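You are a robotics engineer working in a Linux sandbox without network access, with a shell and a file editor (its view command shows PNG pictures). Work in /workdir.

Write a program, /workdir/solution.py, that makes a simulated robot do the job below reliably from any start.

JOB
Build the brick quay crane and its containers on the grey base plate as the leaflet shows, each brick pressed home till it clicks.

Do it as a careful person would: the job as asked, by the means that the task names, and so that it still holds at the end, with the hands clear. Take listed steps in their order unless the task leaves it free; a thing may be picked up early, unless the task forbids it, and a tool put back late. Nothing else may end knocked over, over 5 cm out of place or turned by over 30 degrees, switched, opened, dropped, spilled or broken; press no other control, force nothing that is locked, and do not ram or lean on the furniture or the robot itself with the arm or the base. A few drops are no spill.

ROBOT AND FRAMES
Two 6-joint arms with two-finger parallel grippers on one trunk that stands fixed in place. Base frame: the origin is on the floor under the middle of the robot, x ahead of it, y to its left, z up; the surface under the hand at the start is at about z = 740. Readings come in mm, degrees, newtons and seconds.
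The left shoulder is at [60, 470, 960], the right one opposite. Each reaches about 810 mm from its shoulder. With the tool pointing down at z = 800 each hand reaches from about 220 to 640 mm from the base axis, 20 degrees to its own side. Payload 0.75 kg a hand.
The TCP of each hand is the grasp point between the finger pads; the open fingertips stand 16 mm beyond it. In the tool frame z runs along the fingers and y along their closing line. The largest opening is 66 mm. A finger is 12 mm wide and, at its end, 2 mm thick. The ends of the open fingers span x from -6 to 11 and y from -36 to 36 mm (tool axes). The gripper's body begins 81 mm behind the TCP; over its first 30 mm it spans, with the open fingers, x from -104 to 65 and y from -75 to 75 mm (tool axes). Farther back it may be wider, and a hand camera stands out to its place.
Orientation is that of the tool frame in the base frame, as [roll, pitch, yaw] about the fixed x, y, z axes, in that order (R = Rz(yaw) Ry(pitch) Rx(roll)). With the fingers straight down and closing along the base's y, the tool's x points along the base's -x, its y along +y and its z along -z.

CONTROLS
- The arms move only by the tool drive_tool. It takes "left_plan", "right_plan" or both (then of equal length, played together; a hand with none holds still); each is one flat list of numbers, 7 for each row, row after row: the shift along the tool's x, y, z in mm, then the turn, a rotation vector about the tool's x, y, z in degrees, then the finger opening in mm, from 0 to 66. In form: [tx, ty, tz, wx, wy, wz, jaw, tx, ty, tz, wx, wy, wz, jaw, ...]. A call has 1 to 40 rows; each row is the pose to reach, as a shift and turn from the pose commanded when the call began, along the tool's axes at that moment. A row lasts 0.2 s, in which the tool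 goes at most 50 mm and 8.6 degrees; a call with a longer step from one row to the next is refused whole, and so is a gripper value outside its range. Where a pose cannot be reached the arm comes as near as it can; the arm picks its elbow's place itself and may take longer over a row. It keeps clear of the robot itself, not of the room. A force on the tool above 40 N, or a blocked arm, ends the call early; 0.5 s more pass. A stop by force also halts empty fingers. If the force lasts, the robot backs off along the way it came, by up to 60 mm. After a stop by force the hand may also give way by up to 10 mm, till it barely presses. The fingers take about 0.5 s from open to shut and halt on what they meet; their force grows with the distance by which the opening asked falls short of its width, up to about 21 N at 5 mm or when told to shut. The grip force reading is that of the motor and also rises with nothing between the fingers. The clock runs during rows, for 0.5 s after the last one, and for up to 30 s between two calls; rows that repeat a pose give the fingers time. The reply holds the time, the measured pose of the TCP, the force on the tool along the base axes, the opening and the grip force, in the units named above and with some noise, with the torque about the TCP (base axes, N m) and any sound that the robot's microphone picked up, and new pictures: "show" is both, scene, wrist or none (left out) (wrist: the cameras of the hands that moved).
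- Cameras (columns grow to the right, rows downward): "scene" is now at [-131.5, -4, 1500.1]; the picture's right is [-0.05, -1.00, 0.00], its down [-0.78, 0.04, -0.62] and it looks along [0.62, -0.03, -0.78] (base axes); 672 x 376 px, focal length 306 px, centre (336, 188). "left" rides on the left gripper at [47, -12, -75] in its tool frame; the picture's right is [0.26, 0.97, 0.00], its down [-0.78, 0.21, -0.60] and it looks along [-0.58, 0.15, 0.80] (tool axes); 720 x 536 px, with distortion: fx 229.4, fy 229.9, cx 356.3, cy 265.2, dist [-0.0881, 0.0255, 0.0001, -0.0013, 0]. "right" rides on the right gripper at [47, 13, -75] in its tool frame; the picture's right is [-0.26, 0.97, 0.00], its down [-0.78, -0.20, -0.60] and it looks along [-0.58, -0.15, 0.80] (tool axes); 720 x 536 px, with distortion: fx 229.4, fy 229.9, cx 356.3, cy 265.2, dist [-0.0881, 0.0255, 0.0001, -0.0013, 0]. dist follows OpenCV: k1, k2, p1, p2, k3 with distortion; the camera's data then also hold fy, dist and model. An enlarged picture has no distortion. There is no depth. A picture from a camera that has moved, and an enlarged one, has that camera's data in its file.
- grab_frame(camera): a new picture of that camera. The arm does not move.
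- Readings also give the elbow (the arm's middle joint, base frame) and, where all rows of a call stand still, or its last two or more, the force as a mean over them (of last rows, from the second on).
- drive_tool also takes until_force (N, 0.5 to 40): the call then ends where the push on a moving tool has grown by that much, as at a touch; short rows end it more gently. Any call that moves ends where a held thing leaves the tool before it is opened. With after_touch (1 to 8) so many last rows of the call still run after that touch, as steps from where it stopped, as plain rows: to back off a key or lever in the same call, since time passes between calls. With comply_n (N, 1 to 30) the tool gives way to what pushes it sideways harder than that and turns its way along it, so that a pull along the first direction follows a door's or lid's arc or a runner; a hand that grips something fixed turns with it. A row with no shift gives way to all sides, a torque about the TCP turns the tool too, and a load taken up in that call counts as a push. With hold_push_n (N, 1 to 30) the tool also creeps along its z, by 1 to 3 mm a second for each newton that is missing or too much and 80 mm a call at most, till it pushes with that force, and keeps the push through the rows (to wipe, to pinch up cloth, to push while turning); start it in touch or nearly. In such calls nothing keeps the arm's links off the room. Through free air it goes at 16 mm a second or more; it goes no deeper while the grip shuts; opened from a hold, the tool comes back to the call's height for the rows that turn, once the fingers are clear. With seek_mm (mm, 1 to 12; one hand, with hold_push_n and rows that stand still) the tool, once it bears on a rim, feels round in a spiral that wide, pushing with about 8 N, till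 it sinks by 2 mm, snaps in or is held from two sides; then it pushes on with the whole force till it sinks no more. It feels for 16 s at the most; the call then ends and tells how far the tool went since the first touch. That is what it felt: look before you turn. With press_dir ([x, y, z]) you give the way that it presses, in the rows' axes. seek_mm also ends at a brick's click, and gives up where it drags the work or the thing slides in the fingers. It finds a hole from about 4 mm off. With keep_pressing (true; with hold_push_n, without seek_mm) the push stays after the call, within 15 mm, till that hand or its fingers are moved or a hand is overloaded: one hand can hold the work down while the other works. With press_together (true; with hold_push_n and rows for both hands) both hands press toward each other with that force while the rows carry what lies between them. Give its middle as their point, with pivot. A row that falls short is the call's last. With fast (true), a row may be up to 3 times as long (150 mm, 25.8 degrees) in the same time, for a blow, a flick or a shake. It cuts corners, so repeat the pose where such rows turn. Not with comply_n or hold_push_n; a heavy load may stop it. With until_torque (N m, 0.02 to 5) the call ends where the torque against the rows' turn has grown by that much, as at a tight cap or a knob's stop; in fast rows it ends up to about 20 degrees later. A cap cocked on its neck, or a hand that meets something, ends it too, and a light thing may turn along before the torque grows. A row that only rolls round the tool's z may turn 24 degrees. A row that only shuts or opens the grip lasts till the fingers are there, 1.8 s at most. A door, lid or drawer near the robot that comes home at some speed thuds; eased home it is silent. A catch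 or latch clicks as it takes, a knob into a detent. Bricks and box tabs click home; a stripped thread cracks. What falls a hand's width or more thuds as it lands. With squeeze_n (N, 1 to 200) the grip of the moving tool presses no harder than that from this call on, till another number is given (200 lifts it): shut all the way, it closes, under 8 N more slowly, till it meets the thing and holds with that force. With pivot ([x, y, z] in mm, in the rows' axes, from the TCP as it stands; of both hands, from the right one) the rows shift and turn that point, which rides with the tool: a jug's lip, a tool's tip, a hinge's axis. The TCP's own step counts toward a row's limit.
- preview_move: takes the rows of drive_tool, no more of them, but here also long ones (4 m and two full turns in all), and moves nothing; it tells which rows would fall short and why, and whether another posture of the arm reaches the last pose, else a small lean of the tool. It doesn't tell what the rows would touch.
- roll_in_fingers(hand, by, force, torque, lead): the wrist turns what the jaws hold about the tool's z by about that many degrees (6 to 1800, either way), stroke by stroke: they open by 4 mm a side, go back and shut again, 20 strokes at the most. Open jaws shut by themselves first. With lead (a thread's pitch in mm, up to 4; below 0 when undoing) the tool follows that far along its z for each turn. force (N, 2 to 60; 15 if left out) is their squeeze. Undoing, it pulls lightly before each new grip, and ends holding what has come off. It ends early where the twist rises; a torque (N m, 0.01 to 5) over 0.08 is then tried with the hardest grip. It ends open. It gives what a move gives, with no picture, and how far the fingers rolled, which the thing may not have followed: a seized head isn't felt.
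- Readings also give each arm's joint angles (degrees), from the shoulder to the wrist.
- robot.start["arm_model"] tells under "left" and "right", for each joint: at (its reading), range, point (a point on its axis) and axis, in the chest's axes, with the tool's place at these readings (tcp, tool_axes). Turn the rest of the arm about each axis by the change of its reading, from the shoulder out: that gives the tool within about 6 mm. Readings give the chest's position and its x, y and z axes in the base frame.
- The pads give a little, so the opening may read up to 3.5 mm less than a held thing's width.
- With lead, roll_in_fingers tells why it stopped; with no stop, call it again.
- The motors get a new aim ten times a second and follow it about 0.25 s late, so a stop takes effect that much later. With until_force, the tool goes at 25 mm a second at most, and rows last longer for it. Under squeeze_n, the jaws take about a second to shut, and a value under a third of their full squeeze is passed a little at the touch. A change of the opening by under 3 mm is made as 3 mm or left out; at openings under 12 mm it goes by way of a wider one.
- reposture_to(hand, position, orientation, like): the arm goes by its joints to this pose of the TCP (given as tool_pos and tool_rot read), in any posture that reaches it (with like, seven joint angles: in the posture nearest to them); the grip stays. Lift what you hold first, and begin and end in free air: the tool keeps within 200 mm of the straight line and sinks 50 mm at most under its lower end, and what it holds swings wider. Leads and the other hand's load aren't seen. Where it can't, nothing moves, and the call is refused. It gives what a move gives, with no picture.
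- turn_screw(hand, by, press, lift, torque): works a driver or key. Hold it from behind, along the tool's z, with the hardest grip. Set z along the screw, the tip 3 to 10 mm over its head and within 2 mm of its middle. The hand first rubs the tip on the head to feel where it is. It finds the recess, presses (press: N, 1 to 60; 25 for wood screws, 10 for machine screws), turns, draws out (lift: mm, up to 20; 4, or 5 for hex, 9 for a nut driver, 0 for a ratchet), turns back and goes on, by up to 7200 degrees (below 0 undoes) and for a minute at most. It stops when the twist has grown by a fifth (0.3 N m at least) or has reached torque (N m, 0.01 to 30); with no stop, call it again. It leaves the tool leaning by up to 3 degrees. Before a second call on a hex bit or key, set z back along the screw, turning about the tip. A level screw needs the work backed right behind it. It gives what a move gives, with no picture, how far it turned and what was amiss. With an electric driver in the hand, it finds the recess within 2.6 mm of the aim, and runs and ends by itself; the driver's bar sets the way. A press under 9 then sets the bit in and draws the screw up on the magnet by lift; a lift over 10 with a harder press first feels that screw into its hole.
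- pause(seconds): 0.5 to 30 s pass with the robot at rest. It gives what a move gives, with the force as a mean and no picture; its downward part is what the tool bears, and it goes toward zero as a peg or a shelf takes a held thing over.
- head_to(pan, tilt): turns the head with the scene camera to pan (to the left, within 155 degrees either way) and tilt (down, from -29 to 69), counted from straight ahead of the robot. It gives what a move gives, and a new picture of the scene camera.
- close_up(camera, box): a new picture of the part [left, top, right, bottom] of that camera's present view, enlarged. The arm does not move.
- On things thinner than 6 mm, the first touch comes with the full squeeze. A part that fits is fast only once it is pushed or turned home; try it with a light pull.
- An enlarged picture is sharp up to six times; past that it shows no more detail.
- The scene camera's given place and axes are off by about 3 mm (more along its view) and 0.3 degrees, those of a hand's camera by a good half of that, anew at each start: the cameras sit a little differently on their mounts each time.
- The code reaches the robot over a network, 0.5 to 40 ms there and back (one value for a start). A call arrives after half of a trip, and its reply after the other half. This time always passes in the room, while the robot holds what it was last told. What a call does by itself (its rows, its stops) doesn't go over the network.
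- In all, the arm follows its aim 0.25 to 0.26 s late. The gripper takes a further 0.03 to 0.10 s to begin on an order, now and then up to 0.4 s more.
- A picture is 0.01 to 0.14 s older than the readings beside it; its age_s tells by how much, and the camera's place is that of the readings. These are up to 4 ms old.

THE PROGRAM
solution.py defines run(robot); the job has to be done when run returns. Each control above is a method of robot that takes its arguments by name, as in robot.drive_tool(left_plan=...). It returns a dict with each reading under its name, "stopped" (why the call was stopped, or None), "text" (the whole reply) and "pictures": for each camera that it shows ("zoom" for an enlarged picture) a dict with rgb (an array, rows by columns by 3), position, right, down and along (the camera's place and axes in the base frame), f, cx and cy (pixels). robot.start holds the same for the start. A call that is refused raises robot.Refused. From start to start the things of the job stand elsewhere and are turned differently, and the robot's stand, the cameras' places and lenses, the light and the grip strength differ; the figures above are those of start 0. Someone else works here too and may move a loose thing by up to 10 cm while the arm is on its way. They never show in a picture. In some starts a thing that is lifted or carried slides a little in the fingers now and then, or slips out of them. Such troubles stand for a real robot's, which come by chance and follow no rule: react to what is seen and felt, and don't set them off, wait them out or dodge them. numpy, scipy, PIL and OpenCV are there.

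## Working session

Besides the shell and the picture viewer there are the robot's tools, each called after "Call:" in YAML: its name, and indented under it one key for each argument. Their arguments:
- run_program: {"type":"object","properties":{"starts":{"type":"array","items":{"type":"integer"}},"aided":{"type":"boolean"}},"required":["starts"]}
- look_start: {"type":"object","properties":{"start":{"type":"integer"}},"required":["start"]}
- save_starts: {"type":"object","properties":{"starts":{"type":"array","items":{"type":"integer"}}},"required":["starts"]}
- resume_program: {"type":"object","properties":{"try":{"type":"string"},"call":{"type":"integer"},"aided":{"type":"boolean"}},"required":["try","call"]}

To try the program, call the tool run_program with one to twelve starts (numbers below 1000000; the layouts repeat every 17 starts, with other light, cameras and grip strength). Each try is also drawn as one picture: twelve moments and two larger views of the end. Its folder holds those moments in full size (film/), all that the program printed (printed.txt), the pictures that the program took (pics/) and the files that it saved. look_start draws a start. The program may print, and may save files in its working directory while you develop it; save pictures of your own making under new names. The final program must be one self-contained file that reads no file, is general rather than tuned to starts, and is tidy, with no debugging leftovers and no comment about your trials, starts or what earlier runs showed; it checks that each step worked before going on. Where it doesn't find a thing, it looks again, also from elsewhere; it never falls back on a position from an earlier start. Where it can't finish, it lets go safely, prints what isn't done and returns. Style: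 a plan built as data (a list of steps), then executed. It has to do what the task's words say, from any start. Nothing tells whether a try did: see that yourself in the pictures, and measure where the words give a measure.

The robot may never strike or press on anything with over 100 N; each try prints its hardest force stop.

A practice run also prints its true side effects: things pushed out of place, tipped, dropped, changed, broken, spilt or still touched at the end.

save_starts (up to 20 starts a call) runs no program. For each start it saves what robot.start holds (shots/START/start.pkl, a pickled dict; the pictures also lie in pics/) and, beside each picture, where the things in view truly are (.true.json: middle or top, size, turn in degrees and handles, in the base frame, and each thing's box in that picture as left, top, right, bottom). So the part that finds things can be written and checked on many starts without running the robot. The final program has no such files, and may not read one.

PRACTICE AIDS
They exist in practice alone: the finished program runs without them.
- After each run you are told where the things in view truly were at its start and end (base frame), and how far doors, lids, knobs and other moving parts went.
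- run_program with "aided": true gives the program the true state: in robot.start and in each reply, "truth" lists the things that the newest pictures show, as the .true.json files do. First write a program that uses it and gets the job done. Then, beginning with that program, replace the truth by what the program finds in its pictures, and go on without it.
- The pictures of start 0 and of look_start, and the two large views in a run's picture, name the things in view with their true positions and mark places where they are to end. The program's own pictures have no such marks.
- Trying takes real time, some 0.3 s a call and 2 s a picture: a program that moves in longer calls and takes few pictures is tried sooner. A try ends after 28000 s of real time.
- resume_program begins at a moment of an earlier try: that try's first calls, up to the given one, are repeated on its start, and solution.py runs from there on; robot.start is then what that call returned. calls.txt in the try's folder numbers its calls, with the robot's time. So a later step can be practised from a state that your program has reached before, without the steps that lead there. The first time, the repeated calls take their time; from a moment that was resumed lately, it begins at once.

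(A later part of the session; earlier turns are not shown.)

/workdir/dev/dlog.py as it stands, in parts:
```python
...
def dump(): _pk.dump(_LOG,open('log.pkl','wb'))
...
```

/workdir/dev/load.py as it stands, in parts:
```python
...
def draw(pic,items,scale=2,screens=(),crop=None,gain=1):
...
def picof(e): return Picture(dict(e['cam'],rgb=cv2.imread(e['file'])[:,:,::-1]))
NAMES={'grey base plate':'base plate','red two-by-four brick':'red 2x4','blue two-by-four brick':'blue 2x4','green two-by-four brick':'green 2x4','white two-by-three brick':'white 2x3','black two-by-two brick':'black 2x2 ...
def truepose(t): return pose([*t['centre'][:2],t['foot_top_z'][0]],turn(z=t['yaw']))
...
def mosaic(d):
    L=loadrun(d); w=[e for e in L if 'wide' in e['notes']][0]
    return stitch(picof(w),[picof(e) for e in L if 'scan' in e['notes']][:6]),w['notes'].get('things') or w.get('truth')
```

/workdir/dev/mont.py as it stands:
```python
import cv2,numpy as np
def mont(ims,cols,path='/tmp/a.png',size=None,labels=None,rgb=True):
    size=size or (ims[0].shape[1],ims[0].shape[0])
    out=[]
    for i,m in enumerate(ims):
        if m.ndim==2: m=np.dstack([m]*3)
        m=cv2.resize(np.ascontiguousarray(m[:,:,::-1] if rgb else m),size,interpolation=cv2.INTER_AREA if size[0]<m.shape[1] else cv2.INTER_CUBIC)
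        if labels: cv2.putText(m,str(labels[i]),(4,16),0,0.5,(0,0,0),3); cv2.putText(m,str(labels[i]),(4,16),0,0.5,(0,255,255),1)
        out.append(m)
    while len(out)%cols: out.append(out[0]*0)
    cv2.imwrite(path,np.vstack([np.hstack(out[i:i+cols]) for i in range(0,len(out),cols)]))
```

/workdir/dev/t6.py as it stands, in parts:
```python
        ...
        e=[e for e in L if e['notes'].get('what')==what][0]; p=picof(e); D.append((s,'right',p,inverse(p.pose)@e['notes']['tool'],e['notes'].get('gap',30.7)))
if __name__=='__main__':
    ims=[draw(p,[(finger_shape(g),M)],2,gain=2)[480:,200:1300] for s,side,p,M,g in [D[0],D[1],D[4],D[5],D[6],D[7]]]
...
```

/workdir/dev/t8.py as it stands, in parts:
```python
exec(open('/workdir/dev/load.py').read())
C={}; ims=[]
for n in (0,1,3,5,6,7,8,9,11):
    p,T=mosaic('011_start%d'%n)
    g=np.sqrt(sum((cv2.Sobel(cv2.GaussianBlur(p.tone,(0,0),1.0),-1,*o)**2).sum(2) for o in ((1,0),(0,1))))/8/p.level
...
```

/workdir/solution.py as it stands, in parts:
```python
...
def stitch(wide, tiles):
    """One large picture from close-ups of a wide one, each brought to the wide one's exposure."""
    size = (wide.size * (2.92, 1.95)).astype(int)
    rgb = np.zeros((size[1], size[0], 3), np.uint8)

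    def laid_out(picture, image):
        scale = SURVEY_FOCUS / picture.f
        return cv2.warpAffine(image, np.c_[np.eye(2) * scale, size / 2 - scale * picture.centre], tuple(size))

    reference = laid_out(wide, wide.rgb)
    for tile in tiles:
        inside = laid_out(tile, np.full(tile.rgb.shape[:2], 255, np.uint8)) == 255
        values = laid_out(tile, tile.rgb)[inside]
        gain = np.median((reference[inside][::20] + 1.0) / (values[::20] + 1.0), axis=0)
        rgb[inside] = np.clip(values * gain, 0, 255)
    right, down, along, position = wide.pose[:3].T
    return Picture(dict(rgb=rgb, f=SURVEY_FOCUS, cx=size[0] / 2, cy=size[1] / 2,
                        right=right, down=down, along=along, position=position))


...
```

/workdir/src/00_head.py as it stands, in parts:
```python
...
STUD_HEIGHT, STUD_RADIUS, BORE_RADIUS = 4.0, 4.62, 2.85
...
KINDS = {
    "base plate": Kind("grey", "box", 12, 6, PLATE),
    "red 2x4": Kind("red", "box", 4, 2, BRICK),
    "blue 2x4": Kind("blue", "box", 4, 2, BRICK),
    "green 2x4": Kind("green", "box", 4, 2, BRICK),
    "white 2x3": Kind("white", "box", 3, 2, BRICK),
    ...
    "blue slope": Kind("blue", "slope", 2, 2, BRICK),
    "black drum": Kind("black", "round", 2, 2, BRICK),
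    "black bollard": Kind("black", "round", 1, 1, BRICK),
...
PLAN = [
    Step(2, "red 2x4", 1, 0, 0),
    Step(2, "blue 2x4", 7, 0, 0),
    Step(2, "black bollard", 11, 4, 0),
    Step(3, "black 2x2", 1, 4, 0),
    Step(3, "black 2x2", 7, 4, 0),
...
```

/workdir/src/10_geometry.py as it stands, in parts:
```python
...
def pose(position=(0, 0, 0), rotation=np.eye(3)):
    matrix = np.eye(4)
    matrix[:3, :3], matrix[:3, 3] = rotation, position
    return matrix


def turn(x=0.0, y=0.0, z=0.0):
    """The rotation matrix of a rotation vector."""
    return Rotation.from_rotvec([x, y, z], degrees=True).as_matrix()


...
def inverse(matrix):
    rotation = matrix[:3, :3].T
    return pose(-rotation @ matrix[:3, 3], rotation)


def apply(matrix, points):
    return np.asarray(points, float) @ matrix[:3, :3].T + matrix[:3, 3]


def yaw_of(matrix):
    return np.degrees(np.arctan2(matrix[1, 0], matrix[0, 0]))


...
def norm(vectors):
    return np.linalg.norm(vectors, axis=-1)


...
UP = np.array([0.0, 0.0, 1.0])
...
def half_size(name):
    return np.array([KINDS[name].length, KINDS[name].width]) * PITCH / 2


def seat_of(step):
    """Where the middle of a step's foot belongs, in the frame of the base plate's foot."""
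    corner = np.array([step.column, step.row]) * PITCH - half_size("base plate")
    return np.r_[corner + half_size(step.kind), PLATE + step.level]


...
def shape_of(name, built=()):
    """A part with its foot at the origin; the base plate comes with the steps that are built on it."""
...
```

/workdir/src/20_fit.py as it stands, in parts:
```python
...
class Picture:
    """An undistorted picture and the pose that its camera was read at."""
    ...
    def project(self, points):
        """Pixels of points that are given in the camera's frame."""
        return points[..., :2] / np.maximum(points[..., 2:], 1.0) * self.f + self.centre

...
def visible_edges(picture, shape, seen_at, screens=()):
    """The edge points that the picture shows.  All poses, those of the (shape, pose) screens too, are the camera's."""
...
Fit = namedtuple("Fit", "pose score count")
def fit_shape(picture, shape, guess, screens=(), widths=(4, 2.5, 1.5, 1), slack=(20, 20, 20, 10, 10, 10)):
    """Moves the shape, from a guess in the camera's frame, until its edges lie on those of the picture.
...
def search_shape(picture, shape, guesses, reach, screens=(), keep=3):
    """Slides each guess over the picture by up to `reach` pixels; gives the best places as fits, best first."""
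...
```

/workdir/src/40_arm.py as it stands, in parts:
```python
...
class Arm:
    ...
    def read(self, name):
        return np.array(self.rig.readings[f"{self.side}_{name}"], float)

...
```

```bash
cd /workdir
cat > src/30_survey.py <<'E'
# ---------------------------------------------------------------------------------------------- finding the parts

TABLE = 740.0
SURVEY_FOCUS = 1300.0

# Colours are told by how they differ from the table's: the logarithms of green, red / green and blue / green.
COLOURS = {
    "table": (0, 0, 0), "shade": (-0.5, 0.05, -0.02), "grey": (-0.2, 0.1, -0.06), "white": (0.2, 0.13, -0.12),
    "black": (-1.25, 0.07, -0.04), "clear": (-1.13, 0, 0.28), "blue": (-0.75, -0.27, 0.5),
    "green": (-0.4, -0.7, -0.6), "red": (-1.1, 1.2, -0.12), "orange": (-0.65, 0.85, -0.75), "yellow": (-0.25, 0.44, -1.1),
}
FAMILIES = [("grey", "white"), ("black", "clear", "blue"), ("green",), ("red", "orange", "yellow")]


def stitch(wide, tiles):
    """One large picture from close-ups of a wide one, each brought to the wide one's exposure."""
    size = (wide.size * (2.92, 1.95)).astype(int)
    rgb = np.zeros((size[1], size[0], 3), np.uint8)

    def laid_out(picture, image):
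        scale = SURVEY_FOCUS / picture.f
        return cv2.warpAffine(image, np.c_[np.eye(2) * scale, size / 2 - scale * picture.centre], tuple(size))

    reference = laid_out(wide, wide.rgb)
    for tile in tiles:
        inside = laid_out(tile, np.full(tile.rgb.shape[:2], 255, np.uint8)) == 255
        values = laid_out(tile, tile.rgb)[inside]
        gain = np.median((reference[inside][::20] + 1.0) / (values[::20] + 1.0), axis=0)
        rgb[inside] = np.clip(values * gain, 0, 255)
    right, down, along, position = wide.pose[:3].T
    return Picture(dict(rgb=rgb, f=SURVEY_FOCUS, cx=size[0] / 2, cy=size[1] / 2,
                        right=right, down=down, along=along, position=position))


def disc(radius):
    return cv2.getStructuringElement(cv2.MORPH_ELLIPSE, (2 * radius + 1,) * 2)


def colour_distance(shades, colour):
    return norm((shades - np.float32(COLOURS[colour])) * np.float32((0.3, 1, 1)))


def on_level(camera, directions, height):
    """Where rays of a camera, given in its own frame, meet a level plane."""
    directions = directions @ camera[:3, :3].T
    return camera[:3, 3] + directions * (height - camera[2, 3]) / directions[..., 2:]


Sighting = namedtuple("Sighting", "score name pose")


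class Survey:
    """The head's view of the table: where it is bare, and what lies on it."""

    def __init__(self, picture):
        self.picture = picture
        smooth = cv2.GaussianBlur(picture.tone, (0, 0), 1.0)
        change = np.hypot(*(norm(cv2.Sobel(smooth, -1, *order)) for order in ((1, 0), (0, 1)))) / (8 * picture.level)
        calm = cv2.erode(np.uint8(change < 0.022), np.ones((5, 5)))
        _, patches, sizes, _ = cv2.connectedComponentsWithStats(calm, connectivity=4)
        self.bare = patches == 1 + sizes[1:, cv2.CC_STAT_AREA].argmax()
        logs = np.log(cv2.GaussianBlur(np.float32(picture.rgb), (0, 0), 1.5) + 10)
        logs = cv2.transform(logs, np.array([[0, 1, 0], [1, -1, 0], [0, -1, 1.0]]))
        weights = np.float32(self.bare[::8, ::8])
        table = cv2.GaussianBlur(logs[::8, ::8] * weights[..., None], (0, 0), 12)
        table /= cv2.GaussianBlur(weights, (0, 0), 12)[..., None] + 1e-9
        self.shades = logs - cv2.resize(table, tuple(picture.size))
        self.colours = np.argmin([colour_distance(self.shades, colour) for colour in COLOURS], axis=0)
        self.colours[self.bare] = 0

    def outline(self, shape, at):
        """The pixels that a shape covers."""
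        mask = np.zeros(self.bare.shape, np.uint8)
        for hull in shape.hulls:
            pixels = self.picture.project(apply(inverse(self.picture.pose) @ at, hull))
            cv2.fillConvexPoly(mask, cv2.convexHull(np.int32(pixels.round())), 1)
        return mask

    def patches(self, colours):
        """Patches of these colours: the ray through each one's middle, and its area in square mm."""
        mask = np.uint8(np.isin(self.colours, [list(COLOURS).index(colour) for colour in colours]))
        mask = cv2.morphologyEx(cv2.medianBlur(mask, 7), cv2.MORPH_OPEN, disc(4))
        _, _, sizes, middles = cv2.connectedComponentsWithStats(mask)
        rays = np.c_[(middles[1:] - self.picture.centre) / self.picture.f, np.ones(len(middles) - 1)]
        depths = norm(on_level(self.picture.pose, rays, TABLE) - self.picture.pose[:3, 3]) / norm(rays)
        return zip(rays, sizes[1:, cv2.CC_STAT_AREA] * (depths / self.picture.f) ** 2)

    def match(self, name, shape, ray):
        """The best fit of an upright part near a ray, scored by its edges and its colour."""
        kind, camera = KINDS[name], self.picture.pose
        foot = on_level(camera, ray, TABLE + kind.height / 2) - kind.height / 2 * UP
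        guesses = [inverse(camera) @ pose(foot, turn(z=yaw)) for yaw in np.arange(0, symmetry(name), 18 / kind.length)]
        fits = []
        for found in search_shape(self.picture, shape, guesses, 6 + 5 * kind.length, keep=2 + kind.length // 2):
            at = pose(on_level(camera, found.pose[:3, 3], TABLE), (camera @ found.pose)[:3, :3])
            fits.append(fit_shape(self.picture, shape, inverse(camera) @ at, (), (2, 1.2, 1), (20, 20, 0.3, 0.3, 0.3, 10)))
        if not fits:
            return Sighting(0.0, name, None)
        best = max(fits, key=lambda fit: fit.score)
        at = camera @ best.pose
        if name == "base plate":
            return Sighting(best.score, name, at)
        inside = self.outline(shape, at)
        around = cv2.dilate(inside, disc(10)) > cv2.dilate(inside, disc(5))
        shade = np.median(self.shades[inside > 0], axis=0)
        distances = {colour: colour_distance(shade, colour) for colour in COLOURS}
        spill = np.mean(self.colours[around] == list(COLOURS).index(kind.colour))
        return Sighting(best.score - (distances[kind.colour] - min(distances.values())) - spill / 2, name, at)

    def sightings(self, name, built=()):
        kind, shape = KINDS[name], shape_of(name, built)
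        family, = (family for family in FAMILIES if kind.colour in family)
        length, width = 2 * half_size(name)
        expected = 0.8 * length * width + 0.35 * (length + width) * kind.height
        rays = []
        for ray, area in (*self.patches([kind.colour]), *self.patches(family)):
            if (0.1 if built else 0.35) < area / expected < 2.2 and all(norm(ray - other) > 0.005 for other in rays):
                rays.append(ray)
        return [self.match(name, shape, ray) for ray in rays]
E
python3 - <<'E'
import re
s=open('/workdir/src/10_geometry.py').read()
s=s.replace('''def seat_of(step):''','''def symmetry(name):
    """The least turn about the upright that leaves a part looking the same; any will do for a round single stud."""
    kind = KINDS[name]
    return 360 if kind.form == "slope" else 180 if kind.length > kind.width else 90 if kind.length > 1 else 15


def seat_of(step):''')
open('/workdir/src/10_geometry.py','w').write(s)
E
cat > dev/t9.py <<'E'
exec(open('/workdir/dev/load.py').read())
from collections import Counter
RUNS={n:'011_start%d'%n for n in (0,1,3,5,6,7,8,9,11)}; RUNS.update({n:'014_start%d'%n for n in (2,4,10,12,13,14,15,16)})
def one(n):
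    p,T=mosaic(RUNS[n]); t0=time.time(); s=Survey(p); t1=time.time()
    S=sorted([x for name in KINDS for x in s.sightings(name)],key=lambda x:-x.score); t2=time.time()
    want=Counter([st.kind for st in PLAN]+['base plate']); acc=[]; rej=[]
    for x in S:
        if x.score<=0: continue
        near=[a for a in acc if norm(a.pose[:3,3]-x.pose[:3,3])<15]
        if want[x.name] and not near: want[x.name]-=1; acc.append(x)
        elif not any(a.name==x.name for a in near): rej.append((x.name,round(x.score,2),[(a.name,round(a.score,2)) for a in near]))
    E=[]
    for t in T:
        if t['name'] not in NAMES: continue
        nm=NAMES[t['name']]; c=[a for a in acc if a.name==nm or nm=='black bollard' and a.name=='black drum']
        if not c: print('MISSING',nm); continue
        a=min(c,key=lambda a:norm(a.pose[:3,3]-truepose(t)[:3,3])); sy=symmetry(nm)
        E.append(np.r_[(a.pose-truepose(t))[:2,3],((yaw_of(a.pose)-t['yaw']+sy/2)%sy-sy/2) if 15<sy<360 else 0])
    E=np.array(E)
    im=p.rgb.copy()
    for a in acc:
        q=p.project(apply(inverse(p.pose)@a.pose,visible_edges(p,shape_of(a.name),inverse(p.pose)@a.pose)[:,:3])).round().astype(int); im[q[:,1],q[:,0]]=(255,0,255)
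        cv2.putText(im,a.name,tuple(int(v) for v in q.min(0)),0,.6,(255,255,0),2)
    cv2.imwrite('/tmp/s%d.png'%n,im[...,::-1])
    return '%2d t %.1f %.1f n=%d left %s off %s dev %s low %s rej %s'%(n,t1-t0,t2-t1,len(S),+want,np.median(E,0),np.abs(E-np.median(E,0)).max(0),[(a.name,round(a.score,2)) for a in acc[-2:]],rej[:3])
if __name__=='__main__':
    from multiprocessing import Pool
    with Pool(2) as P:
        for r in P.imap(one,[int(a) for a in sys.argv[1:]] or range(17)): print(r.replace('np.float64','').replace('Counter',''))
E
OMP_NUM_THREADS=1 python3 dev/t9.py
```

```text
 0 t 1.0 17.1 n=135 left () off [ 5.82 -1.96 -0.09] dev [259.34  64.69  35.44] low [('black drum', (0.65)), ('blue 2x2', (0.57))] rej [('blue 2x2', (0.78), [('clear 2x2', (0.81))]), ('clear 2x2', (0.68), []), ('blue slope', (0.58), [('clear 2x2', (0.81))])]
 1 t 1.1 16.1 n=146 left () off [1.7  0.06 0.04] dev [0.66 1.   0.81] low [('clear 2x2', (0.7)), ('blue slope', (0.67))] rej [('blue slope', (0.61), [('blue 2x2', (0.8))]), ('black drum', (0.61), [('black 2x2', (0.85))]), ('blue 2x2', (0.59), [])]
 2 t 0.8 15.9 n=139 left () off [-3.24  1.26  0.3 ] dev [ 21.43 177.89  35.86] low [('blue slope', (0.65)), ('black 2x2', (0.28))] rej [('blue slope', (0.62), [('blue 2x2', (0.79))]), ('red 2x2', (0.56), []), ('clear 2x2', (0.55), [('black 2x2', (0.84))])]
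 3 t 1.0 19.0 n=150 left () off [-2.78  6.43  0.29] dev [0.87 1.44 0.83] low [('black drum', (0.76)), ('blue slope', (0.76))] rej [('black bollard', (0.75), []), ('clear 2x2', (0.69), []), ('blue 2x2', (0.68), [])]
 4 t 1.0 16.8 n=151 left () off [ 3.97 -3.81 -0.35] dev [2.58 2.31 0.67] low [('yellow 2x2', (0.71)), ('clear 2x2', (0.67))] rej [('clear 2x2', (0.73), [('blue 2x2', (0.83))]), ('blue slope', (0.65), [('blue 2x2', (0.83))]), ('clear 2x2', (0.63), [('black 2x2', (0.87))])]
 5 t 1.0 18.8 n=156 left () off [-0.69  3.55 -0.35] dev [2.88 1.23 0.63] low [('clear 2x2', (0.73)), ('blue slope', (0.61))] rej [('clear 2x2', (0.77), [('blue 2x2', (0.84))]), ('blue slope', (0.68), [('blue 2x2', (0.84))]), ('red 2x2', (0.65), [])]
 6 t 0.9 16.6 n=136 left () off [-3.84 -0.25  0.24] dev [1.92 2.1  0.47] low [('clear 2x2', (0.65)), ('black drum', (0.59))] rej [('red 2x2', (0.6), []), ('blue slope', (0.58), [('blue 2x2', (0.73))]), ('black drum', (0.56), [('black 2x2', (0.75))])]
 7 t 1.0 17.1 n=149 left () off [12.08  2.93 -0.05] dev [4.   4.21 0.48] low [('clear 2x2', (0.65)), ('blue slope', (0.64))] rej [('blue slope', (0.76), [('blue 2x2', (0.85))]), ('red 2x2', (0.67), []), ('black drum', (0.57), [('black 2x2', (0.79))])]
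 8 t 1.0 17.5 n=153 left () off [ 0.31  1.27 -0.18] dev [3.81 2.03 0.45] low [('black drum', (0.66)), ('clear 2x2', (0.62))] rej [('blue slope', (0.62), [('blue 2x2', (0.73))]), ('black drum', (0.62), [('black 2x2', (0.79))]), ('blue 2x2', (0.57), [])]
 9 t 1.0 21.7 n=172 left () off [-1.96  1.25  0.1 ] dev [1.83 1.43 0.81] low [('white roof', (0.71)), ('clear 2x2', (0.7))] rej [('blue 2x2', (0.64), []), ('blue 2x2', (0.63), [('blue slope', (0.79))]), ('blue slope', (0.61), [('blue 2x2', (0.78))])]
10 t 1.0 17.4 n=151 left () off [ 4.73 -2.36  0.21] dev [3.59 3.73 1.05] low [('clear 2x2', (0.68)), ('base plate', (0.64))] rej [('blue 2x2', (0.61), []), ('red 2x2', (0.59), []), ('black drum', (0.56), [('black 2x2', (0.77))])]
11 t 1.0 18.3 n=148 left () off [ 7.13  4.99 -0.05] dev [1.06 1.42 0.79] low [('black drum', (0.68)), ('clear 2x2', (0.66))] rej [('blue slope', (0.68), [('blue 2x2', (0.84))]), ('red 2x2', (0.67), []), ('blue 2x2', (0.57), [('blue slope', (0.7))])]
12 t 0.9 17.3 n=135 left () off [ 2.86  0.95 -0.34] dev [224.93 110.26  39.99] low [('black drum', (0.74)), ('blue 2x2', (0.35))] rej [('clear 2x2', (0.68), []), ('red 2x2', (0.63), []), ('black drum', (0.6), [('black 2x2', (0.75))])]
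13 t 0.9 17.3 n=140 left () off [-5.26 -4.59 -0.02] dev [1.16 2.21 0.83] low [('black drum', (0.61)), ('clear 2x2', (0.57))] rej [('black drum', (0.56), [('black 2x2', (0.7))]), ('blue 2x2', (0.53), []), ('white roof', (0.5), [])]
14 t 1.0 14.5 n=161 left () off [12.71 -7.73  0.02] dev [2.56 4.69 0.75] low [('red 2x4', (0.68)), ('clear 2x2', (0.66))] rej [('blue 2x2', (0.64), [('clear 2x2', (0.66))]), ('black drum', (0.59), [('black 2x2', (0.78))]), ('blue 2x2', (0.57), [])]
15 t 0.8 18.8 n=153 left () off [-3.49  6.24  0.59] dev [1.83 1.21 0.69] low [('clear 2x2', (0.66)), ('black 2x2', (0.63))] rej [('red 2x2', (0.75), []), ('blue slope', (0.67), [('blue 2x2', (0.85))]), ('blue 2x2', (0.58), [])]
16 t 1.0 17.4 n=134 left () off [ 3.03  3.46 -0.22] dev [1.39 2.79 0.51] low [('clear 2x2', (0.66)), ('blue slope', (0.62))] rej [('clear 2x2', (0.8), [('blue 2x2', (0.82))]), ('blue slope', (0.73), [('blue 2x2', (0.82))]), ('red 2x2', (0.58), [])]
```

```bash
cd /workdir && cat > dev/t10.py <<'E'
exec(open('/workdir/dev/t9.py').read().split("def one")[0])
C={}; ims=[]
for n in range(17):
    p,T=mosaic(RUNS[n]); s=Survey(p); pickle.dump((p.rgb,p.pose,T),open('/tmp/m%d.pkl'%n,'wb'))
    for t in T:
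        if t['name'] not in NAMES: continue
        name=NAMES[t['name']]; sh=shape_of(name); G=inverse(p.pose)@truepose(t)
        if name not in('blue 2x2','clear 2x2','black 2x2','orange lamp','red 2x2','yellow 2x2','white 2x3','blue 2x4'): continue
        f=max([fit_shape(p,sh,c.pose,widths=(2,1.2,1),slack=(20,20,.3,.3,.3,10)) for c in search_shape(p,sh,[G],24,keep=2)],key=lambda f:f.score)
        C.setdefault(name,[]).append(np.median(s.shades[s.outline(sh,p.pose@f.pose)>0],0))
        if name in('blue 2x2','clear 2x2'):
            c=p.project(apply(f.pose,[0,0,10])); ims.append(cv2.getRectSubPix(p.rgb,(100,100),tuple(map(float,c))))
    if n==2:
        pal=np.array([(120,150,170),(70,90,100),(128,128,128),(255,255,255),(0,0,0),(0,0,100),(0,0,255),(0,200,0),(255,0,0),(255,128,0),(255,255,0)],np.uint8); cm=pal[s.colours]
for c,v in C.items(): v=np.array(v); print('%-10s'%c,'mean',v.mean(0),'min',v.min(0),'max',v.max(0))
mont(ims,17); a=cv2.imread('/tmp/a.png'); cv2.imwrite('/tmp/a.png',np.vstack([a,cv2.resize(cm[...,::-1],(1700,635))]))
E
python3 dev/t10.py
```

```text
blue 2x4   mean [-0.74 -0.27  0.51] min [-0.79 -0.49  0.35] max [-0.56 -0.08  0.63]
black 2x2  mean [-1.19  0.09 -0.05] min [-1.36  0.04 -0.09] max [-0.84  0.15 -0.01]
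white 2x3  mean [ 0.25  0.13 -0.12] min [ 0.12  0.1  -0.13] max [ 0.33  0.14 -0.09]
yellow 2x2 mean [-0.2   0.42 -1.11] min [-0.35  0.37 -1.69] max [-0.05  0.47 -0.73]
blue 2x2   mean [-0.72 -0.28  0.49] min [-0.86 -0.47  0.28] max [-0.47 -0.04  0.59]
red 2x2    mean [-1.23  1.31 -0.11] min [-1.32  1.16 -0.17] max [-1.05  1.47 -0.08]
clear 2x2  mean [-1.14 -0.02  0.29] min [-1.33 -0.14  0.21] max [-0.93  0.01  0.41]
```

View /tmp/a.png

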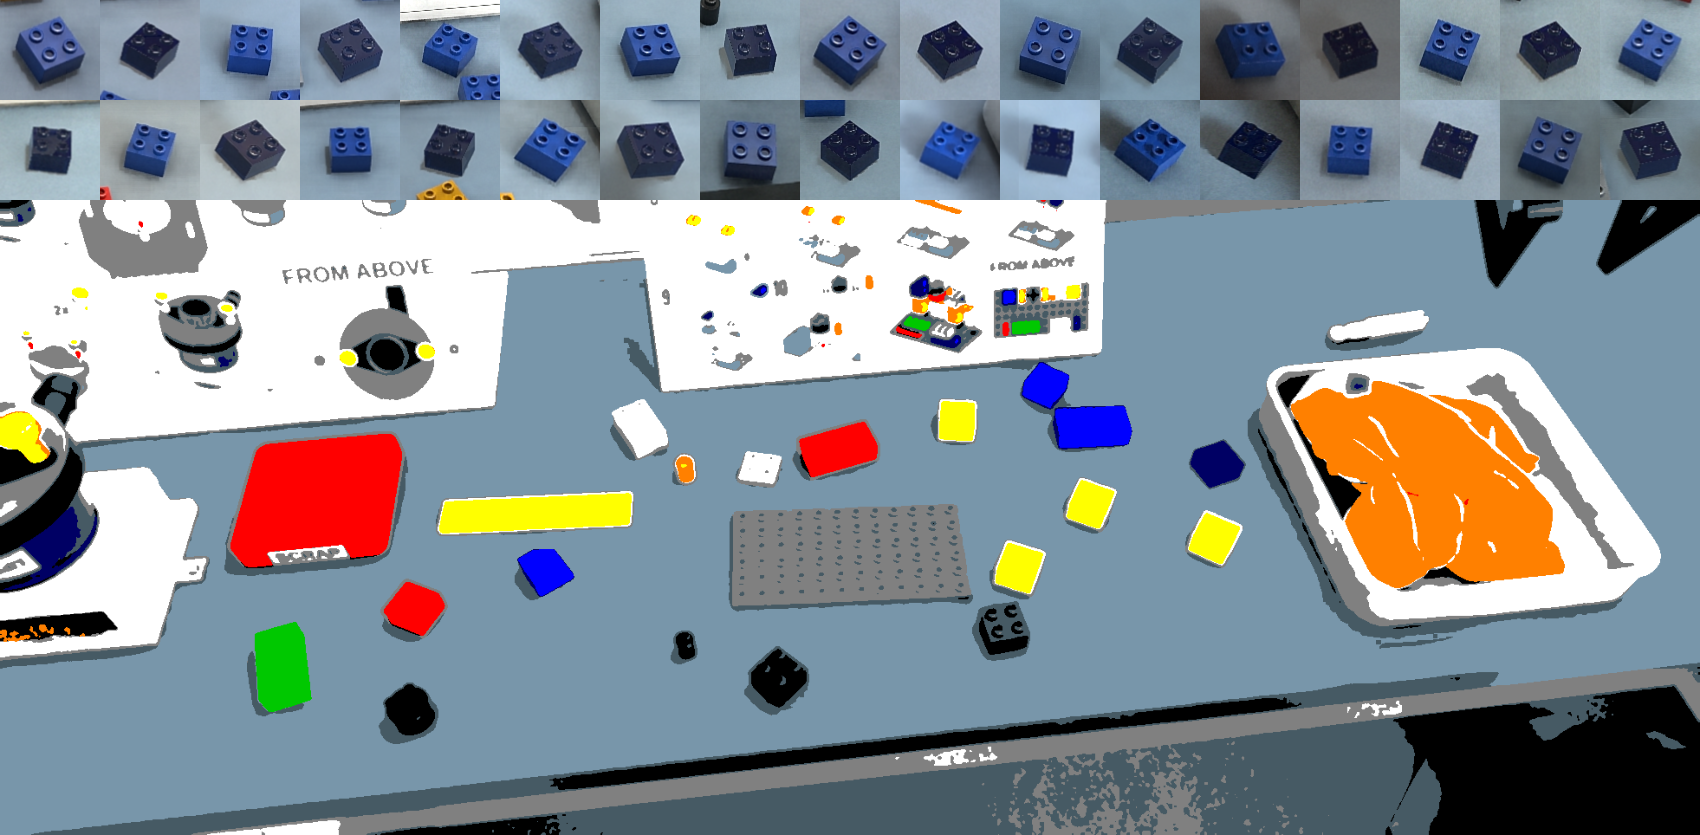

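```bash
cd /workdir && python3 - <<'E'
s=open('src/30_survey.py').read()
i=s.index('    def outline(self')
s=s[:i]+'''    def surroundings(self, corners, margin=12):
        """The pixels in and round a convex body's outline, as an index, and how far outside it each one lies."""
        pixels = self.picture.project(apply(inverse(self.picture.pose), corners))
        low, high = np.clip(np.int32([pixels.min(0) - margin, pixels.max(0) + margin]), 0, self.picture.size - 1)
        rows, columns = np.mgrid[low[1]:high[1] + 1, low[0]:high[0] + 1].reshape(2, -1)
        sides = ConvexHull(pixels).equations
        return (rows, columns), (np.c_[columns, rows] @ sides[:, :2].T + sides[:, 2]).max(1)

    def set_aside(self, shape, at):
        """Leaves a thing that was found out of all further searches."""
        for hull in shape.hulls:
            pixels, outside = self.surroundings(apply(at, np.vstack([hull, hull + STUD_HEIGHT * UP])))
            self.colours[pixels] *= outside > 3

    def patches(self, least_bare):
        """Patches of like colour with table round them: the ray through each one's middle, and its area in mm."""
        found = []
        for family in FAMILIES:
            mask = np.uint8(np.isin(self.colours, [list(COLOURS).index(colour) for colour in family]))
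            mask = cv2.morphologyEx(cv2.medianBlur(mask, 7), cv2.MORPH_OPEN, disc(5))
            for border in cv2.findContours(mask, cv2.RETR_LIST, cv2.CHAIN_APPROX_NONE)[0]:
                moments = cv2.moments(border)
                if moments["m00"] > 100 and self.near_bare[border[:, 0, 1], border[:, 0, 0]].mean() >= least_bare:
                    middle = np.array([moments["m10"], moments["m01"]]) / moments["m00"]
                    ray = np.r_[(middle - self.picture.centre) / self.picture.f, 1]
                    depth = norm(on_level(self.picture.pose, ray, TABLE) - self.picture.pose[:3, 3]) / norm(ray)
                    if all(norm(ray - other) * depth > 5 for other, _ in found):
                        found.append((ray, moments["m00"] * (depth / self.picture.f) ** 2))
        return found

    def fit(self, shape, guesses, reach, keep):
        """The best fit of an upright shape on the table near these poses."""
        camera, fits = self.picture.pose, [Fit(guesses[0], 0.0, 0)]
        for found in search_shape(self.picture, shape, inverse(camera) @ np.array(guesses), reach, keep=keep):
            at = pose(on_level(camera, found.pose[:3, 3], TABLE), (camera @ found.pose)[:3, :3])
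            fit = fit_shape(self.picture, shape, inverse(camera) @ at, (), (2, 1.2, 1), (20, 20, 0.3, 0.3, 0.3, 10))
            fits.append(fit._replace(pose=camera @ fit.pose))
        return max(fits, key=lambda fit: fit.score)

    def match(self, name, ray):
        kind = KINDS[name]
        foot = on_level(self.picture.pose, ray, TABLE + kind.height / 2) - kind.height / 2 * UP
        guesses = [pose(foot, turn(z=yaw)) for yaw in np.arange(0, symmetry(name), 18 / kind.length)]
        return self.fit(shape_of(name), guesses, 6 + 5 * kind.length, 2 + kind.length // 2)

    def likeness(self, name, fit):
        """A fit's score, less what speaks against it in the colours within and round its outline."""
        pixels, outside = self.surroundings(apply(fit.pose, shape_of(name).hulls[0]))
        if (outside < -1).sum() < 50:
            return 0.0
        colour = KINDS[name].colour
        shade = np.median(self.shades[pixels][outside < -1], axis=0)
        excess = colour_distance(shade, colour) - min(colour_distance(shade, kind.colour) for kind in KINDS.values())
        spill = np.mean(self.colours[pixels][(outside > 5) & (outside < 10)] == list(COLOURS).index(colour))
        return fit.score - excess - spill / 2 - self.bare[pixels][outside < -1].mean()

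    def find_plate(self):
        fits = [self.match("base plate", ray) for ray, area in self.patches(0.3) if looks_as_large("base plate", area)]
        return max(fits, key=lambda fit: fit.score, default=Fit(None, 0.0, 0))

    def find_parts(self, names):
        """The pose of each of these loose parts, or None for one that is not seen standing on the table."""
        sites = []
        for ray, area in self.patches(0.55):
            fits, site = {}, {}
            for name in set(names):
                if looks_as_large(name, area):
                    body = KINDS[name][1:]
                    fit = fits[body] = fits.get(body) or self.match(name, ray)
                    site[name] = fit._replace(score=self.likeness(name, fit))
            if site:
                sites.append(site)
        places, distinct = [], []
        for site in sorted(sites, key=lambda site: -max(fit.score for fit in site.values())):
            place = max(site.values(), key=lambda fit: fit.score).pose[:3, 3]
            if all(norm(place - other) > 20 for other in places):
                places.append(place)
                distinct.append(site)
        scores = np.array([[site[name].score if name in site else -1 for site in distinct] + [0.3] * len(names)
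                           for name in names])
        chosen = linear_sum_assignment(scores, maximize=True)[1]
        self.debug = scores, chosen
        return [distinct[k][name].pose if k < len(distinct) else None for name, k in zip(names, chosen)]


'''
s=s.replace('''Sighting = namedtuple("Sighting", "score name pose")
''','''def looks_as_large(name, area):
    length, width = 2 * half_size(name)
    return 0.45 < area / (0.8 * length * width + 0.35 * (length + width) * KINDS[name].height) < 2.2
''')
s=s.replace('''        logs = np.log(''','''        self.near_bare = cv2.dilate(np.uint8(self.bare), disc(14))
        logs = np.log(''')
s=s.replace('(0.3, 1, 1)','(0.5, 1, 1)').replace('''("red", "orange", "yellow")]''','''("red", "orange", "yellow"), list(COLOURS)[1:]]''')
open('src/30_survey.py','w').write(s)
E
cat > dev/t9.py <<'E'
exec(open('/workdir/dev/load.py').read())
RUNS={n:'011_start%d'%n for n in (0,1,3,5,6,7,8,9,11)}; RUNS.update({n:'014_start%d'%n for n in (2,4,10,12,13,14,15,16)})
def one(n):
    p,T=mosaic(RUNS[n]); t0=time.time(); s=Survey(p); P=s.find_plate(); s.set_aside(shape_of('base plate'),P.pose); t1=time.time()
    names=[st.kind for st in PLAN]; R=s.find_parts(names); t2=time.time(); sc,ch=s.debug; tot=sc[range(19),ch].sum(); marg=[]
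    for i in range(19):
        s2=sc.copy(); s2[[k for k in range(19) if names[k]==names[i]],ch[i]]=-9; a,b=linear_sum_assignment(s2,maximize=True); marg.append(tot-s2[a,b].sum())
    acc=[(a,b) for a,b in zip(names+['base plate'],R+[P.pose]) if b is not None]
    E=[]
    for t in T:
        if t['name'] not in NAMES: continue
        nm=NAMES[t['name']]; c=[b for a,b in acc if a==nm or nm=='black bollard' and a=='black drum']
        if not c: continue
        a=min(c,key=lambda a:norm(a[:3,3]-truepose(t)[:3,3])); sy=symmetry(nm)
        E.append(np.r_[(a-truepose(t))[:2,3],((yaw_of(a)-t['yaw']+sy/2)%sy-sy/2) if 15<sy<360 else 0])
    E=np.array(E)
    im=p.rgb.copy()
    for nm,a in acc:
        q=p.project(apply(inverse(p.pose)@a,visible_edges(p,shape_of(nm),inverse(p.pose)@a)[:,:3])).round().astype(int); im[q[:,1],q[:,0]]=(255,0,255)
        cv2.putText(im,nm,tuple(int(v) for v in q.min(0)),0,.6,(255,255,0),2)
    cv2.imwrite('/tmp/s%d.png'%n,im[...,::-1]); pickle.dump(acc,open('/tmp/parts%d.pkl'%n,'wb'))
    v=sc[range(19),ch]
    return '%2d t %.1f %.1f sites %d found %d plate %.2f off %s dev %s low %s %.2f margin %s %.2f'%(n,t1-t0,t2-t1,sc.shape[1]-19,len(acc),P.score,np.median(E,0),np.abs(E-np.median(E,0)).max(0),names[v.argmin()],v.min(),names[np.argmin(marg)],min(marg))
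if __name__=='__main__':
    from multiprocessing import Pool
    with Pool(2) as P:
        for r in P.imap(one,[int(a) for a in sys.argv[1:]] or range(17)): print(r)
E
OMP_NUM_THREADS=1 python3 dev/t9.py
```

```text
 0 t 5.6 8.4 sites 23 found 20 plate 0.74 off [ 5.82 -2.25 -0.14] dev [1.9  1.98 0.59] low black drum 0.65 margin black drum 0.35
 1 t 5.5 9.0 sites 23 found 20 plate 0.85 off [1.7  0.06 0.04] dev [0.66 1.   0.82] low blue slope 0.67 margin blue 2x2 0.34
 2 t 6.0 9.1 sites 23 found 19 plate 0.86 off [-3.24  1.26  0.31] dev [ 21.43 177.88  35.83] low black 2x2 0.30 margin black 2x2 0.00
 3 t 6.1 9.3 sites 23 found 20 plate 0.85 off [-2.78  6.43  0.28] dev [0.87 1.44 0.83] low blue slope 0.76 margin blue 2x2 0.43
 4 t 5.1 8.7 sites 23 found 20 plate 0.82 off [ 3.98 -3.81 -0.32] dev [2.58 2.31 0.64] low clear 2x2 0.67 margin clear 2x2 0.37
 5 t 6.1 8.0 sites 22 found 20 plate 0.84 off [-0.68  3.55 -0.33] dev [2.88 1.23 0.62] low blue slope 0.61 margin blue 2x2 0.24
 6 t 4.6 8.6 sites 23 found 20 plate 0.76 off [-3.84 -0.26  0.22] dev [1.92 2.1  0.45] low black drum 0.59 margin black drum 0.29
 7 t 4.1 8.8 sites 22 found 19 plate 0.77 off [11.89  2.35 -0.05] dev [264.47  77.92  40.16] low yellow 2x2 0.30 margin yellow 2x2 0.00
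 8 t 6.2 8.3 sites 25 found 20 plate 0.71 off [ 0.32  1.28 -0.15] dev [3.8  2.02 0.47] low clear 2x2 0.62 margin clear 2x2 0.32
 9 t 5.5 8.6 sites 25 found 20 plate 0.79 off [-1.96  1.25  0.1 ] dev [1.81 1.43 0.79] low clear 2x2 0.69 margin blue 2x2 0.33
10 t 6.5 9.3 sites 23 found 20 plate 0.64 off [ 4.74 -2.33  0.19] dev [3.6  3.7  1.07] low clear 2x2 0.67 margin blue 2x2 0.30
11 t 5.8 8.8 sites 26 found 20 plate 0.79 off [ 7.13  4.99 -0.05] dev [1.06 1.43 0.79] low clear 2x2 0.66 margin blue 2x2 0.31
12 t 6.3 8.0 sites 22 found 19 plate 0.86 off [ 2.56  0.8  -0.32] dev [1.97 1.69 0.93] low blue 2x2 0.30 margin blue 2x2 0.00
13 t 5.4 8.2 sites 23 found 20 plate 0.74 off [-5.26 -4.59 -0.02] dev [1.15 2.21 0.76] low clear 2x2 0.57 margin clear 2x2 0.27
14 t 5.4 11.2 sites 23 found 19 plate 0.70 off [12.7  -7.74  0.02] dev [2.56 4.69 0.76] low black drum 0.30 margin black drum 0.00
15 t 5.1 7.9 sites 23 found 20 plate 0.81 off [-3.49  6.24  0.59] dev [1.84 1.21 0.68] low black 2x2 0.64 margin black 2x2 0.34
16 t 5.3 9.1 sites 22 found 20 plate 0.81 off [ 3.03  3.45 -0.24] dev [1.39 2.79 0.51] low blue slope 0.62 margin blue 2x2 0.29
```

```bash
cd /workdir && cat > /tmp/v.py <<'E'
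exec(open('/workdir/dev/load.py').read())
mont([cv2.imread('/tmp/s%d.png'%n)[:,400:] for n in (2,7,12,14)],2,size=(937,440),rgb=False)
E
python3 /tmp/v.py
```

```text
(no output)
```

View /tmp/a.png

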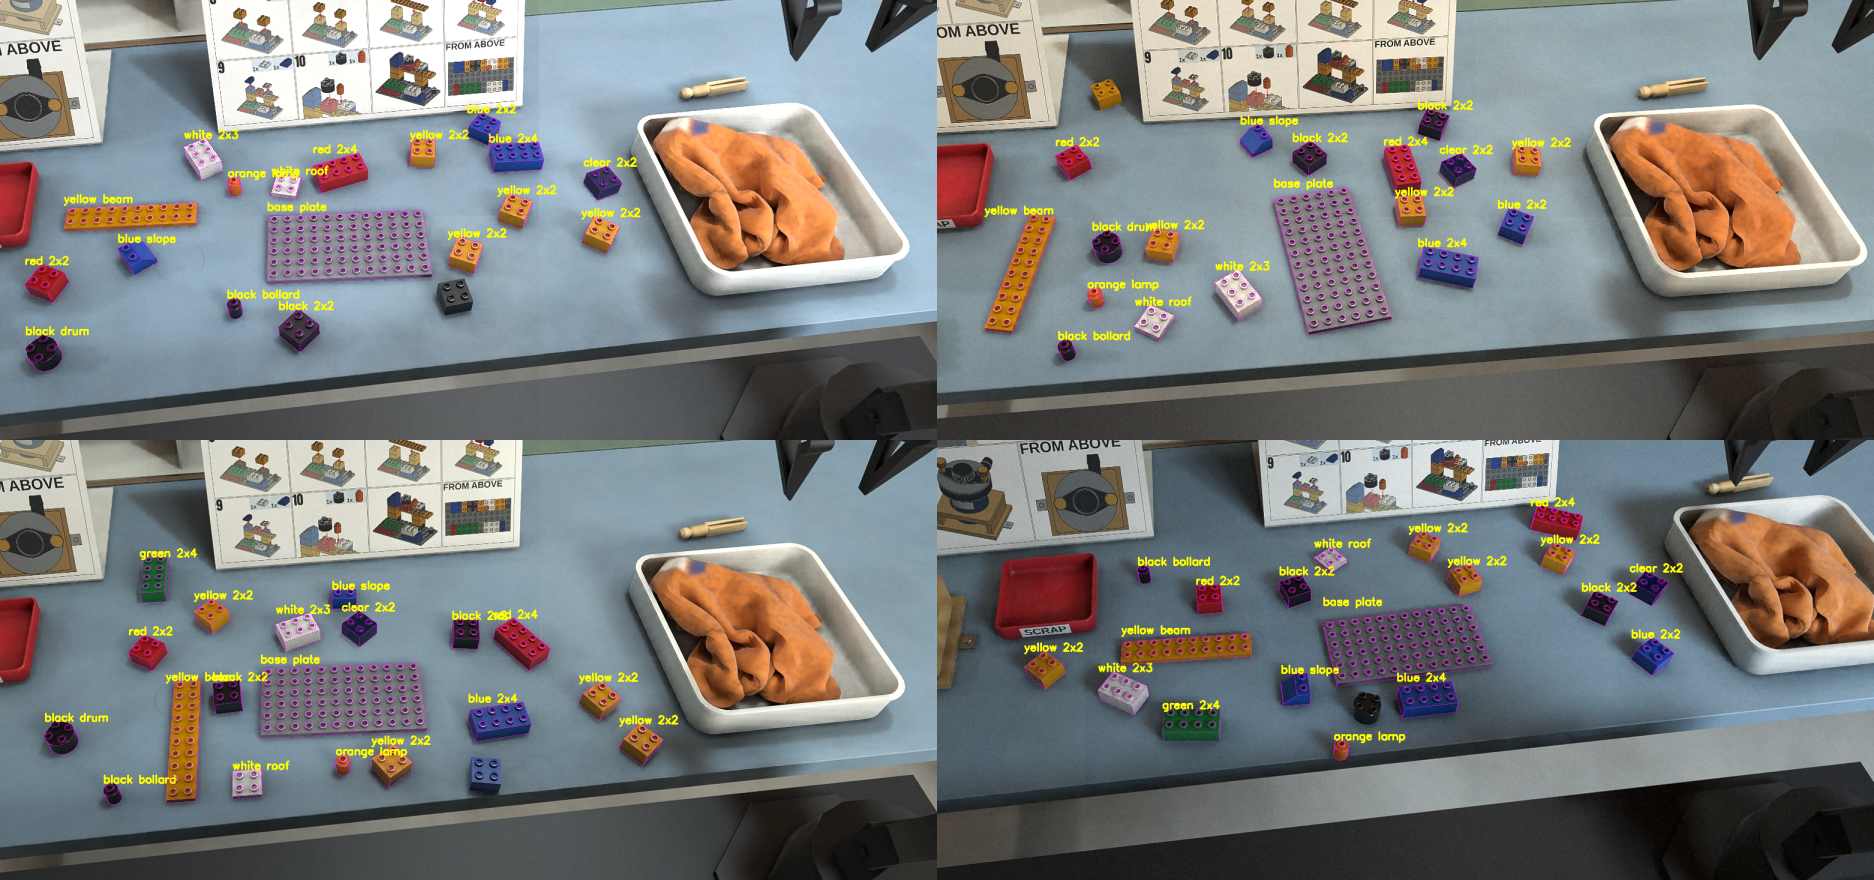

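```bash
cd /workdir && python3 - <<'E'
s=open('src/30_survey.py').read()
i=s.index('    def patches(self'); j=s.index('    def fit(self')
s=s[:i]+'''    def coloured(self, colours):
        return np.isin(self.colours, [list(COLOURS).index(colour) for colour in colours])

    def patches(self, masks):
        """The masks' patches by the table: the ray through each one's middle, and its area in square mm."""
        found = []
        for mask in masks:
            mask = cv2.morphologyEx(cv2.medianBlur(np.uint8(mask & self.open), 7), cv2.MORPH_OPEN, disc(5))
            for border in cv2.findContours(mask, cv2.RETR_LIST, cv2.CHAIN_APPROX_NONE)[0]:
                moments = cv2.moments(border)
                if moments["m00"] > 100 and self.from_bare[border[:, 0, 1], border[:, 0, 0]].min() < 50:
                    middle = np.array([moments["m10"], moments["m01"]]) / moments["m00"]
                    ray = np.r_[(middle - self.picture.centre) / self.picture.f, 1]
                    depth = norm(on_level(self.picture.pose, ray, TABLE) - self.picture.pose[:3, 3]) / norm(ray)
                    area = moments["m00"] * (depth / self.picture.f) ** 2
                    if all(norm(ray - other) * depth > 5 or abs(area / size - 1) > 0.4 for other, size in found):
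                        found.append((ray, area))
        return found

'''+s[j:]
s=s.replace('''        self.near_bare = cv2.dilate(np.uint8(self.bare), disc(14))
''','''        self.open = ~self.bare                  # what is not yet accounted for
        self.from_bare = cv2.distanceTransform(np.uint8(self.open), cv2.DIST_L2, 3)
        busy = cv2.morphologyEx(np.uint8(change > 0.045), cv2.MORPH_CLOSE, disc(7))
        self.busy = cv2.morphologyEx(busy, cv2.MORPH_OPEN, disc(9)) > 0
''').replace('self.colours[pixels] *= outside > 3','self.open[pixels] &= outside > 3').replace(''', list(COLOURS)[1:]]''',']')
s=s.replace('''        fits = [self.match("base plate", ray) for ray, area in self.patches(0.3) if looks_as_large("base plate", area)]
''','''        patches = self.patches([self.coloured(FAMILIES[0]), self.busy])
        fits = [self.match("base plate", ray) for ray, area in patches if looks_as_large("base plate", area)]
''').replace("self.patches(0.55)","self.patches([*map(self.coloured, FAMILIES), self.busy])")
s=s.replace('''        spill = np.mean(self.colours[pixels][(outside > 5) & (outside < 10)] == list(COLOURS).index(colour))
        return fit.score - excess - spill / 2 - self.bare[pixels][outside < -1].mean()
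''','''        around = self.colours[pixels][(outside > 5) & (outside < 10)]
        spill, clutter = np.mean(around == list(COLOURS).index(colour)), np.mean(around > 1)
        return fit.score - excess - spill / 2 - max(0.0, clutter - 0.4) - self.bare[pixels][outside < -1].mean()
''')
open('src/30_survey.py','w').write(s)
E
OMP_NUM_THREADS=1 python3 dev/t9.py | sed 's/off.*dev/dev/'
```

```text
 0 t 7.6 24.7 sites 63 found 20 plate 0.74 dev [1.9  1.98 0.6 ] low black drum 0.65 margin white roof 0.07
 1 t 7.0 21.5 sites 66 found 20 plate 0.85 dev [0.66 1.   0.82] low blue slope 0.67 margin blue 2x2 0.34
 2 t 7.9 19.9 sites 59 found 19 plate 0.86 dev [ 21.43 177.89  35.85] low black 2x2 0.30 margin black 2x2 0.00
 3 t 9.3 24.8 sites 55 found 20 plate 0.85 dev [0.87 1.44 0.83] low blue slope 0.76 margin white roof 0.07
 4 t 6.5 20.9 sites 58 found 20 plate 0.82 dev [2.57 2.31 0.64] low clear 2x2 0.67 margin clear 2x2 0.37
 5 t 7.2 22.0 sites 62 found 20 plate 0.84 dev [2.88 1.23 0.62] low blue slope 0.61 margin blue 2x2 0.24
 6 t 7.4 22.1 sites 61 found 20 plate 0.76 dev [1.92 2.1  0.45] low black drum 0.59 margin black drum 0.29
 7 t 6.9 23.2 sites 56 found 20 plate 0.77 dev [4.   4.21 0.48] low blue slope 0.64 margin white roof 0.08
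 8 t 7.1 25.0 sites 61 found 20 plate 0.71 dev [3.8  2.02 0.47] low clear 2x2 0.62 margin clear 2x2 0.32
 9 t 5.9 22.5 sites 69 found 20 plate 0.79 dev [1.81 1.44 0.79] low clear 2x2 0.69 margin white roof 0.05
10 t 8.7 22.8 sites 54 found 20 plate 0.64 dev [3.6  3.68 1.07] low clear 2x2 0.67 margin blue 2x2 0.30
11 t 7.3 27.7 sites 73 found 20 plate 0.79 dev [1.06 1.43 0.79] low clear 2x2 0.66 margin blue 2x2 0.31
12 t 7.8 20.9 sites 62 found 20 plate 0.86 dev [1.88 1.54 0.93] low clear 2x2 0.68 margin blue 2x2 0.30
13 t 5.8 23.4 sites 65 found 20 plate 0.74 dev [1.15 2.21 0.77] low clear 2x2 0.57 margin clear 2x2 0.27
14 t 9.6 22.4 sites 58 found 20 plate 0.71 dev [2.56 4.69 0.75] low clear 2x2 0.66 margin clear 2x2 0.36
15 t 7.7 20.8 sites 60 found 20 plate 0.81 dev [1.84 1.21 0.68] low black 2x2 0.64 margin black 2x2 0.34
16 t 7.7 22.8 sites 61 found 20 plate 0.81 dev [1.39 2.79 0.56] low blue slope 0.62 margin blue 2x2 0.29
```

```bash
cd /workdir && python3 - <<'E'
s=open('src/30_survey.py').read()
s=s.replace('''self.from_bare[border[:, 0, 1], border[:, 0, 0]].min() < 50''','''self.by_table[border[:, 0, 1], border[:, 0, 0]].mean() > 0.6''')
s=s.replace('''        self.from_bare = cv2.distanceTransform(np.uint8(self.open), cv2.DIST_L2, 3)
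''','').replace('''        self.colours[self.bare] = 0
''','''        self.colours[self.bare] = 0
        self.table = self.coloured(["table", "shade"]) & (cv2.distanceTransform(np.uint8(self.open), cv2.DIST_L2, 3) < 50)
        self.by_table = cv2.dilate(cv2.erode(np.uint8(self.table), disc(2)), disc(11))
''').replace("for kind in KINDS.values())","for kind in KINDS.values() if kind.colour != 'grey')").replace("self.debug = scores, chosen","self.debug = scores, chosen; self.distinct = distinct")
open('src/30_survey.py','w').write(s)
E
cat > /tmp/v.py <<'E'
exec(open('/workdir/dev/t9.py').read().split("def one")[0])
ims=[];lab=[]
for n in (0,2,9):
    p,T=mosaic(RUNS[n]); t0=time.time(); s=Survey(p); names=[st.kind for st in PLAN]; R=s.find_parts(names); print(len(s.distinct),time.time()-t0)
    for nm in ('white roof','black 2x2'):
        for f in sorted([d[nm] for d in s.distinct if nm in d],key=lambda f:-f.score)[:4]:
            ims.append(draw(p,[(shape_of(nm),inverse(p.pose)@f.pose)],scale=1,crop=2)); lab.append('%s %.2f'%(nm,f.score))
mont(ims,8,size=(170,170),labels=lab)
E
python3 /tmp/v.py
```

```text
31 13.981689453125
31 12.674049377441406
38 15.474303960800171
```

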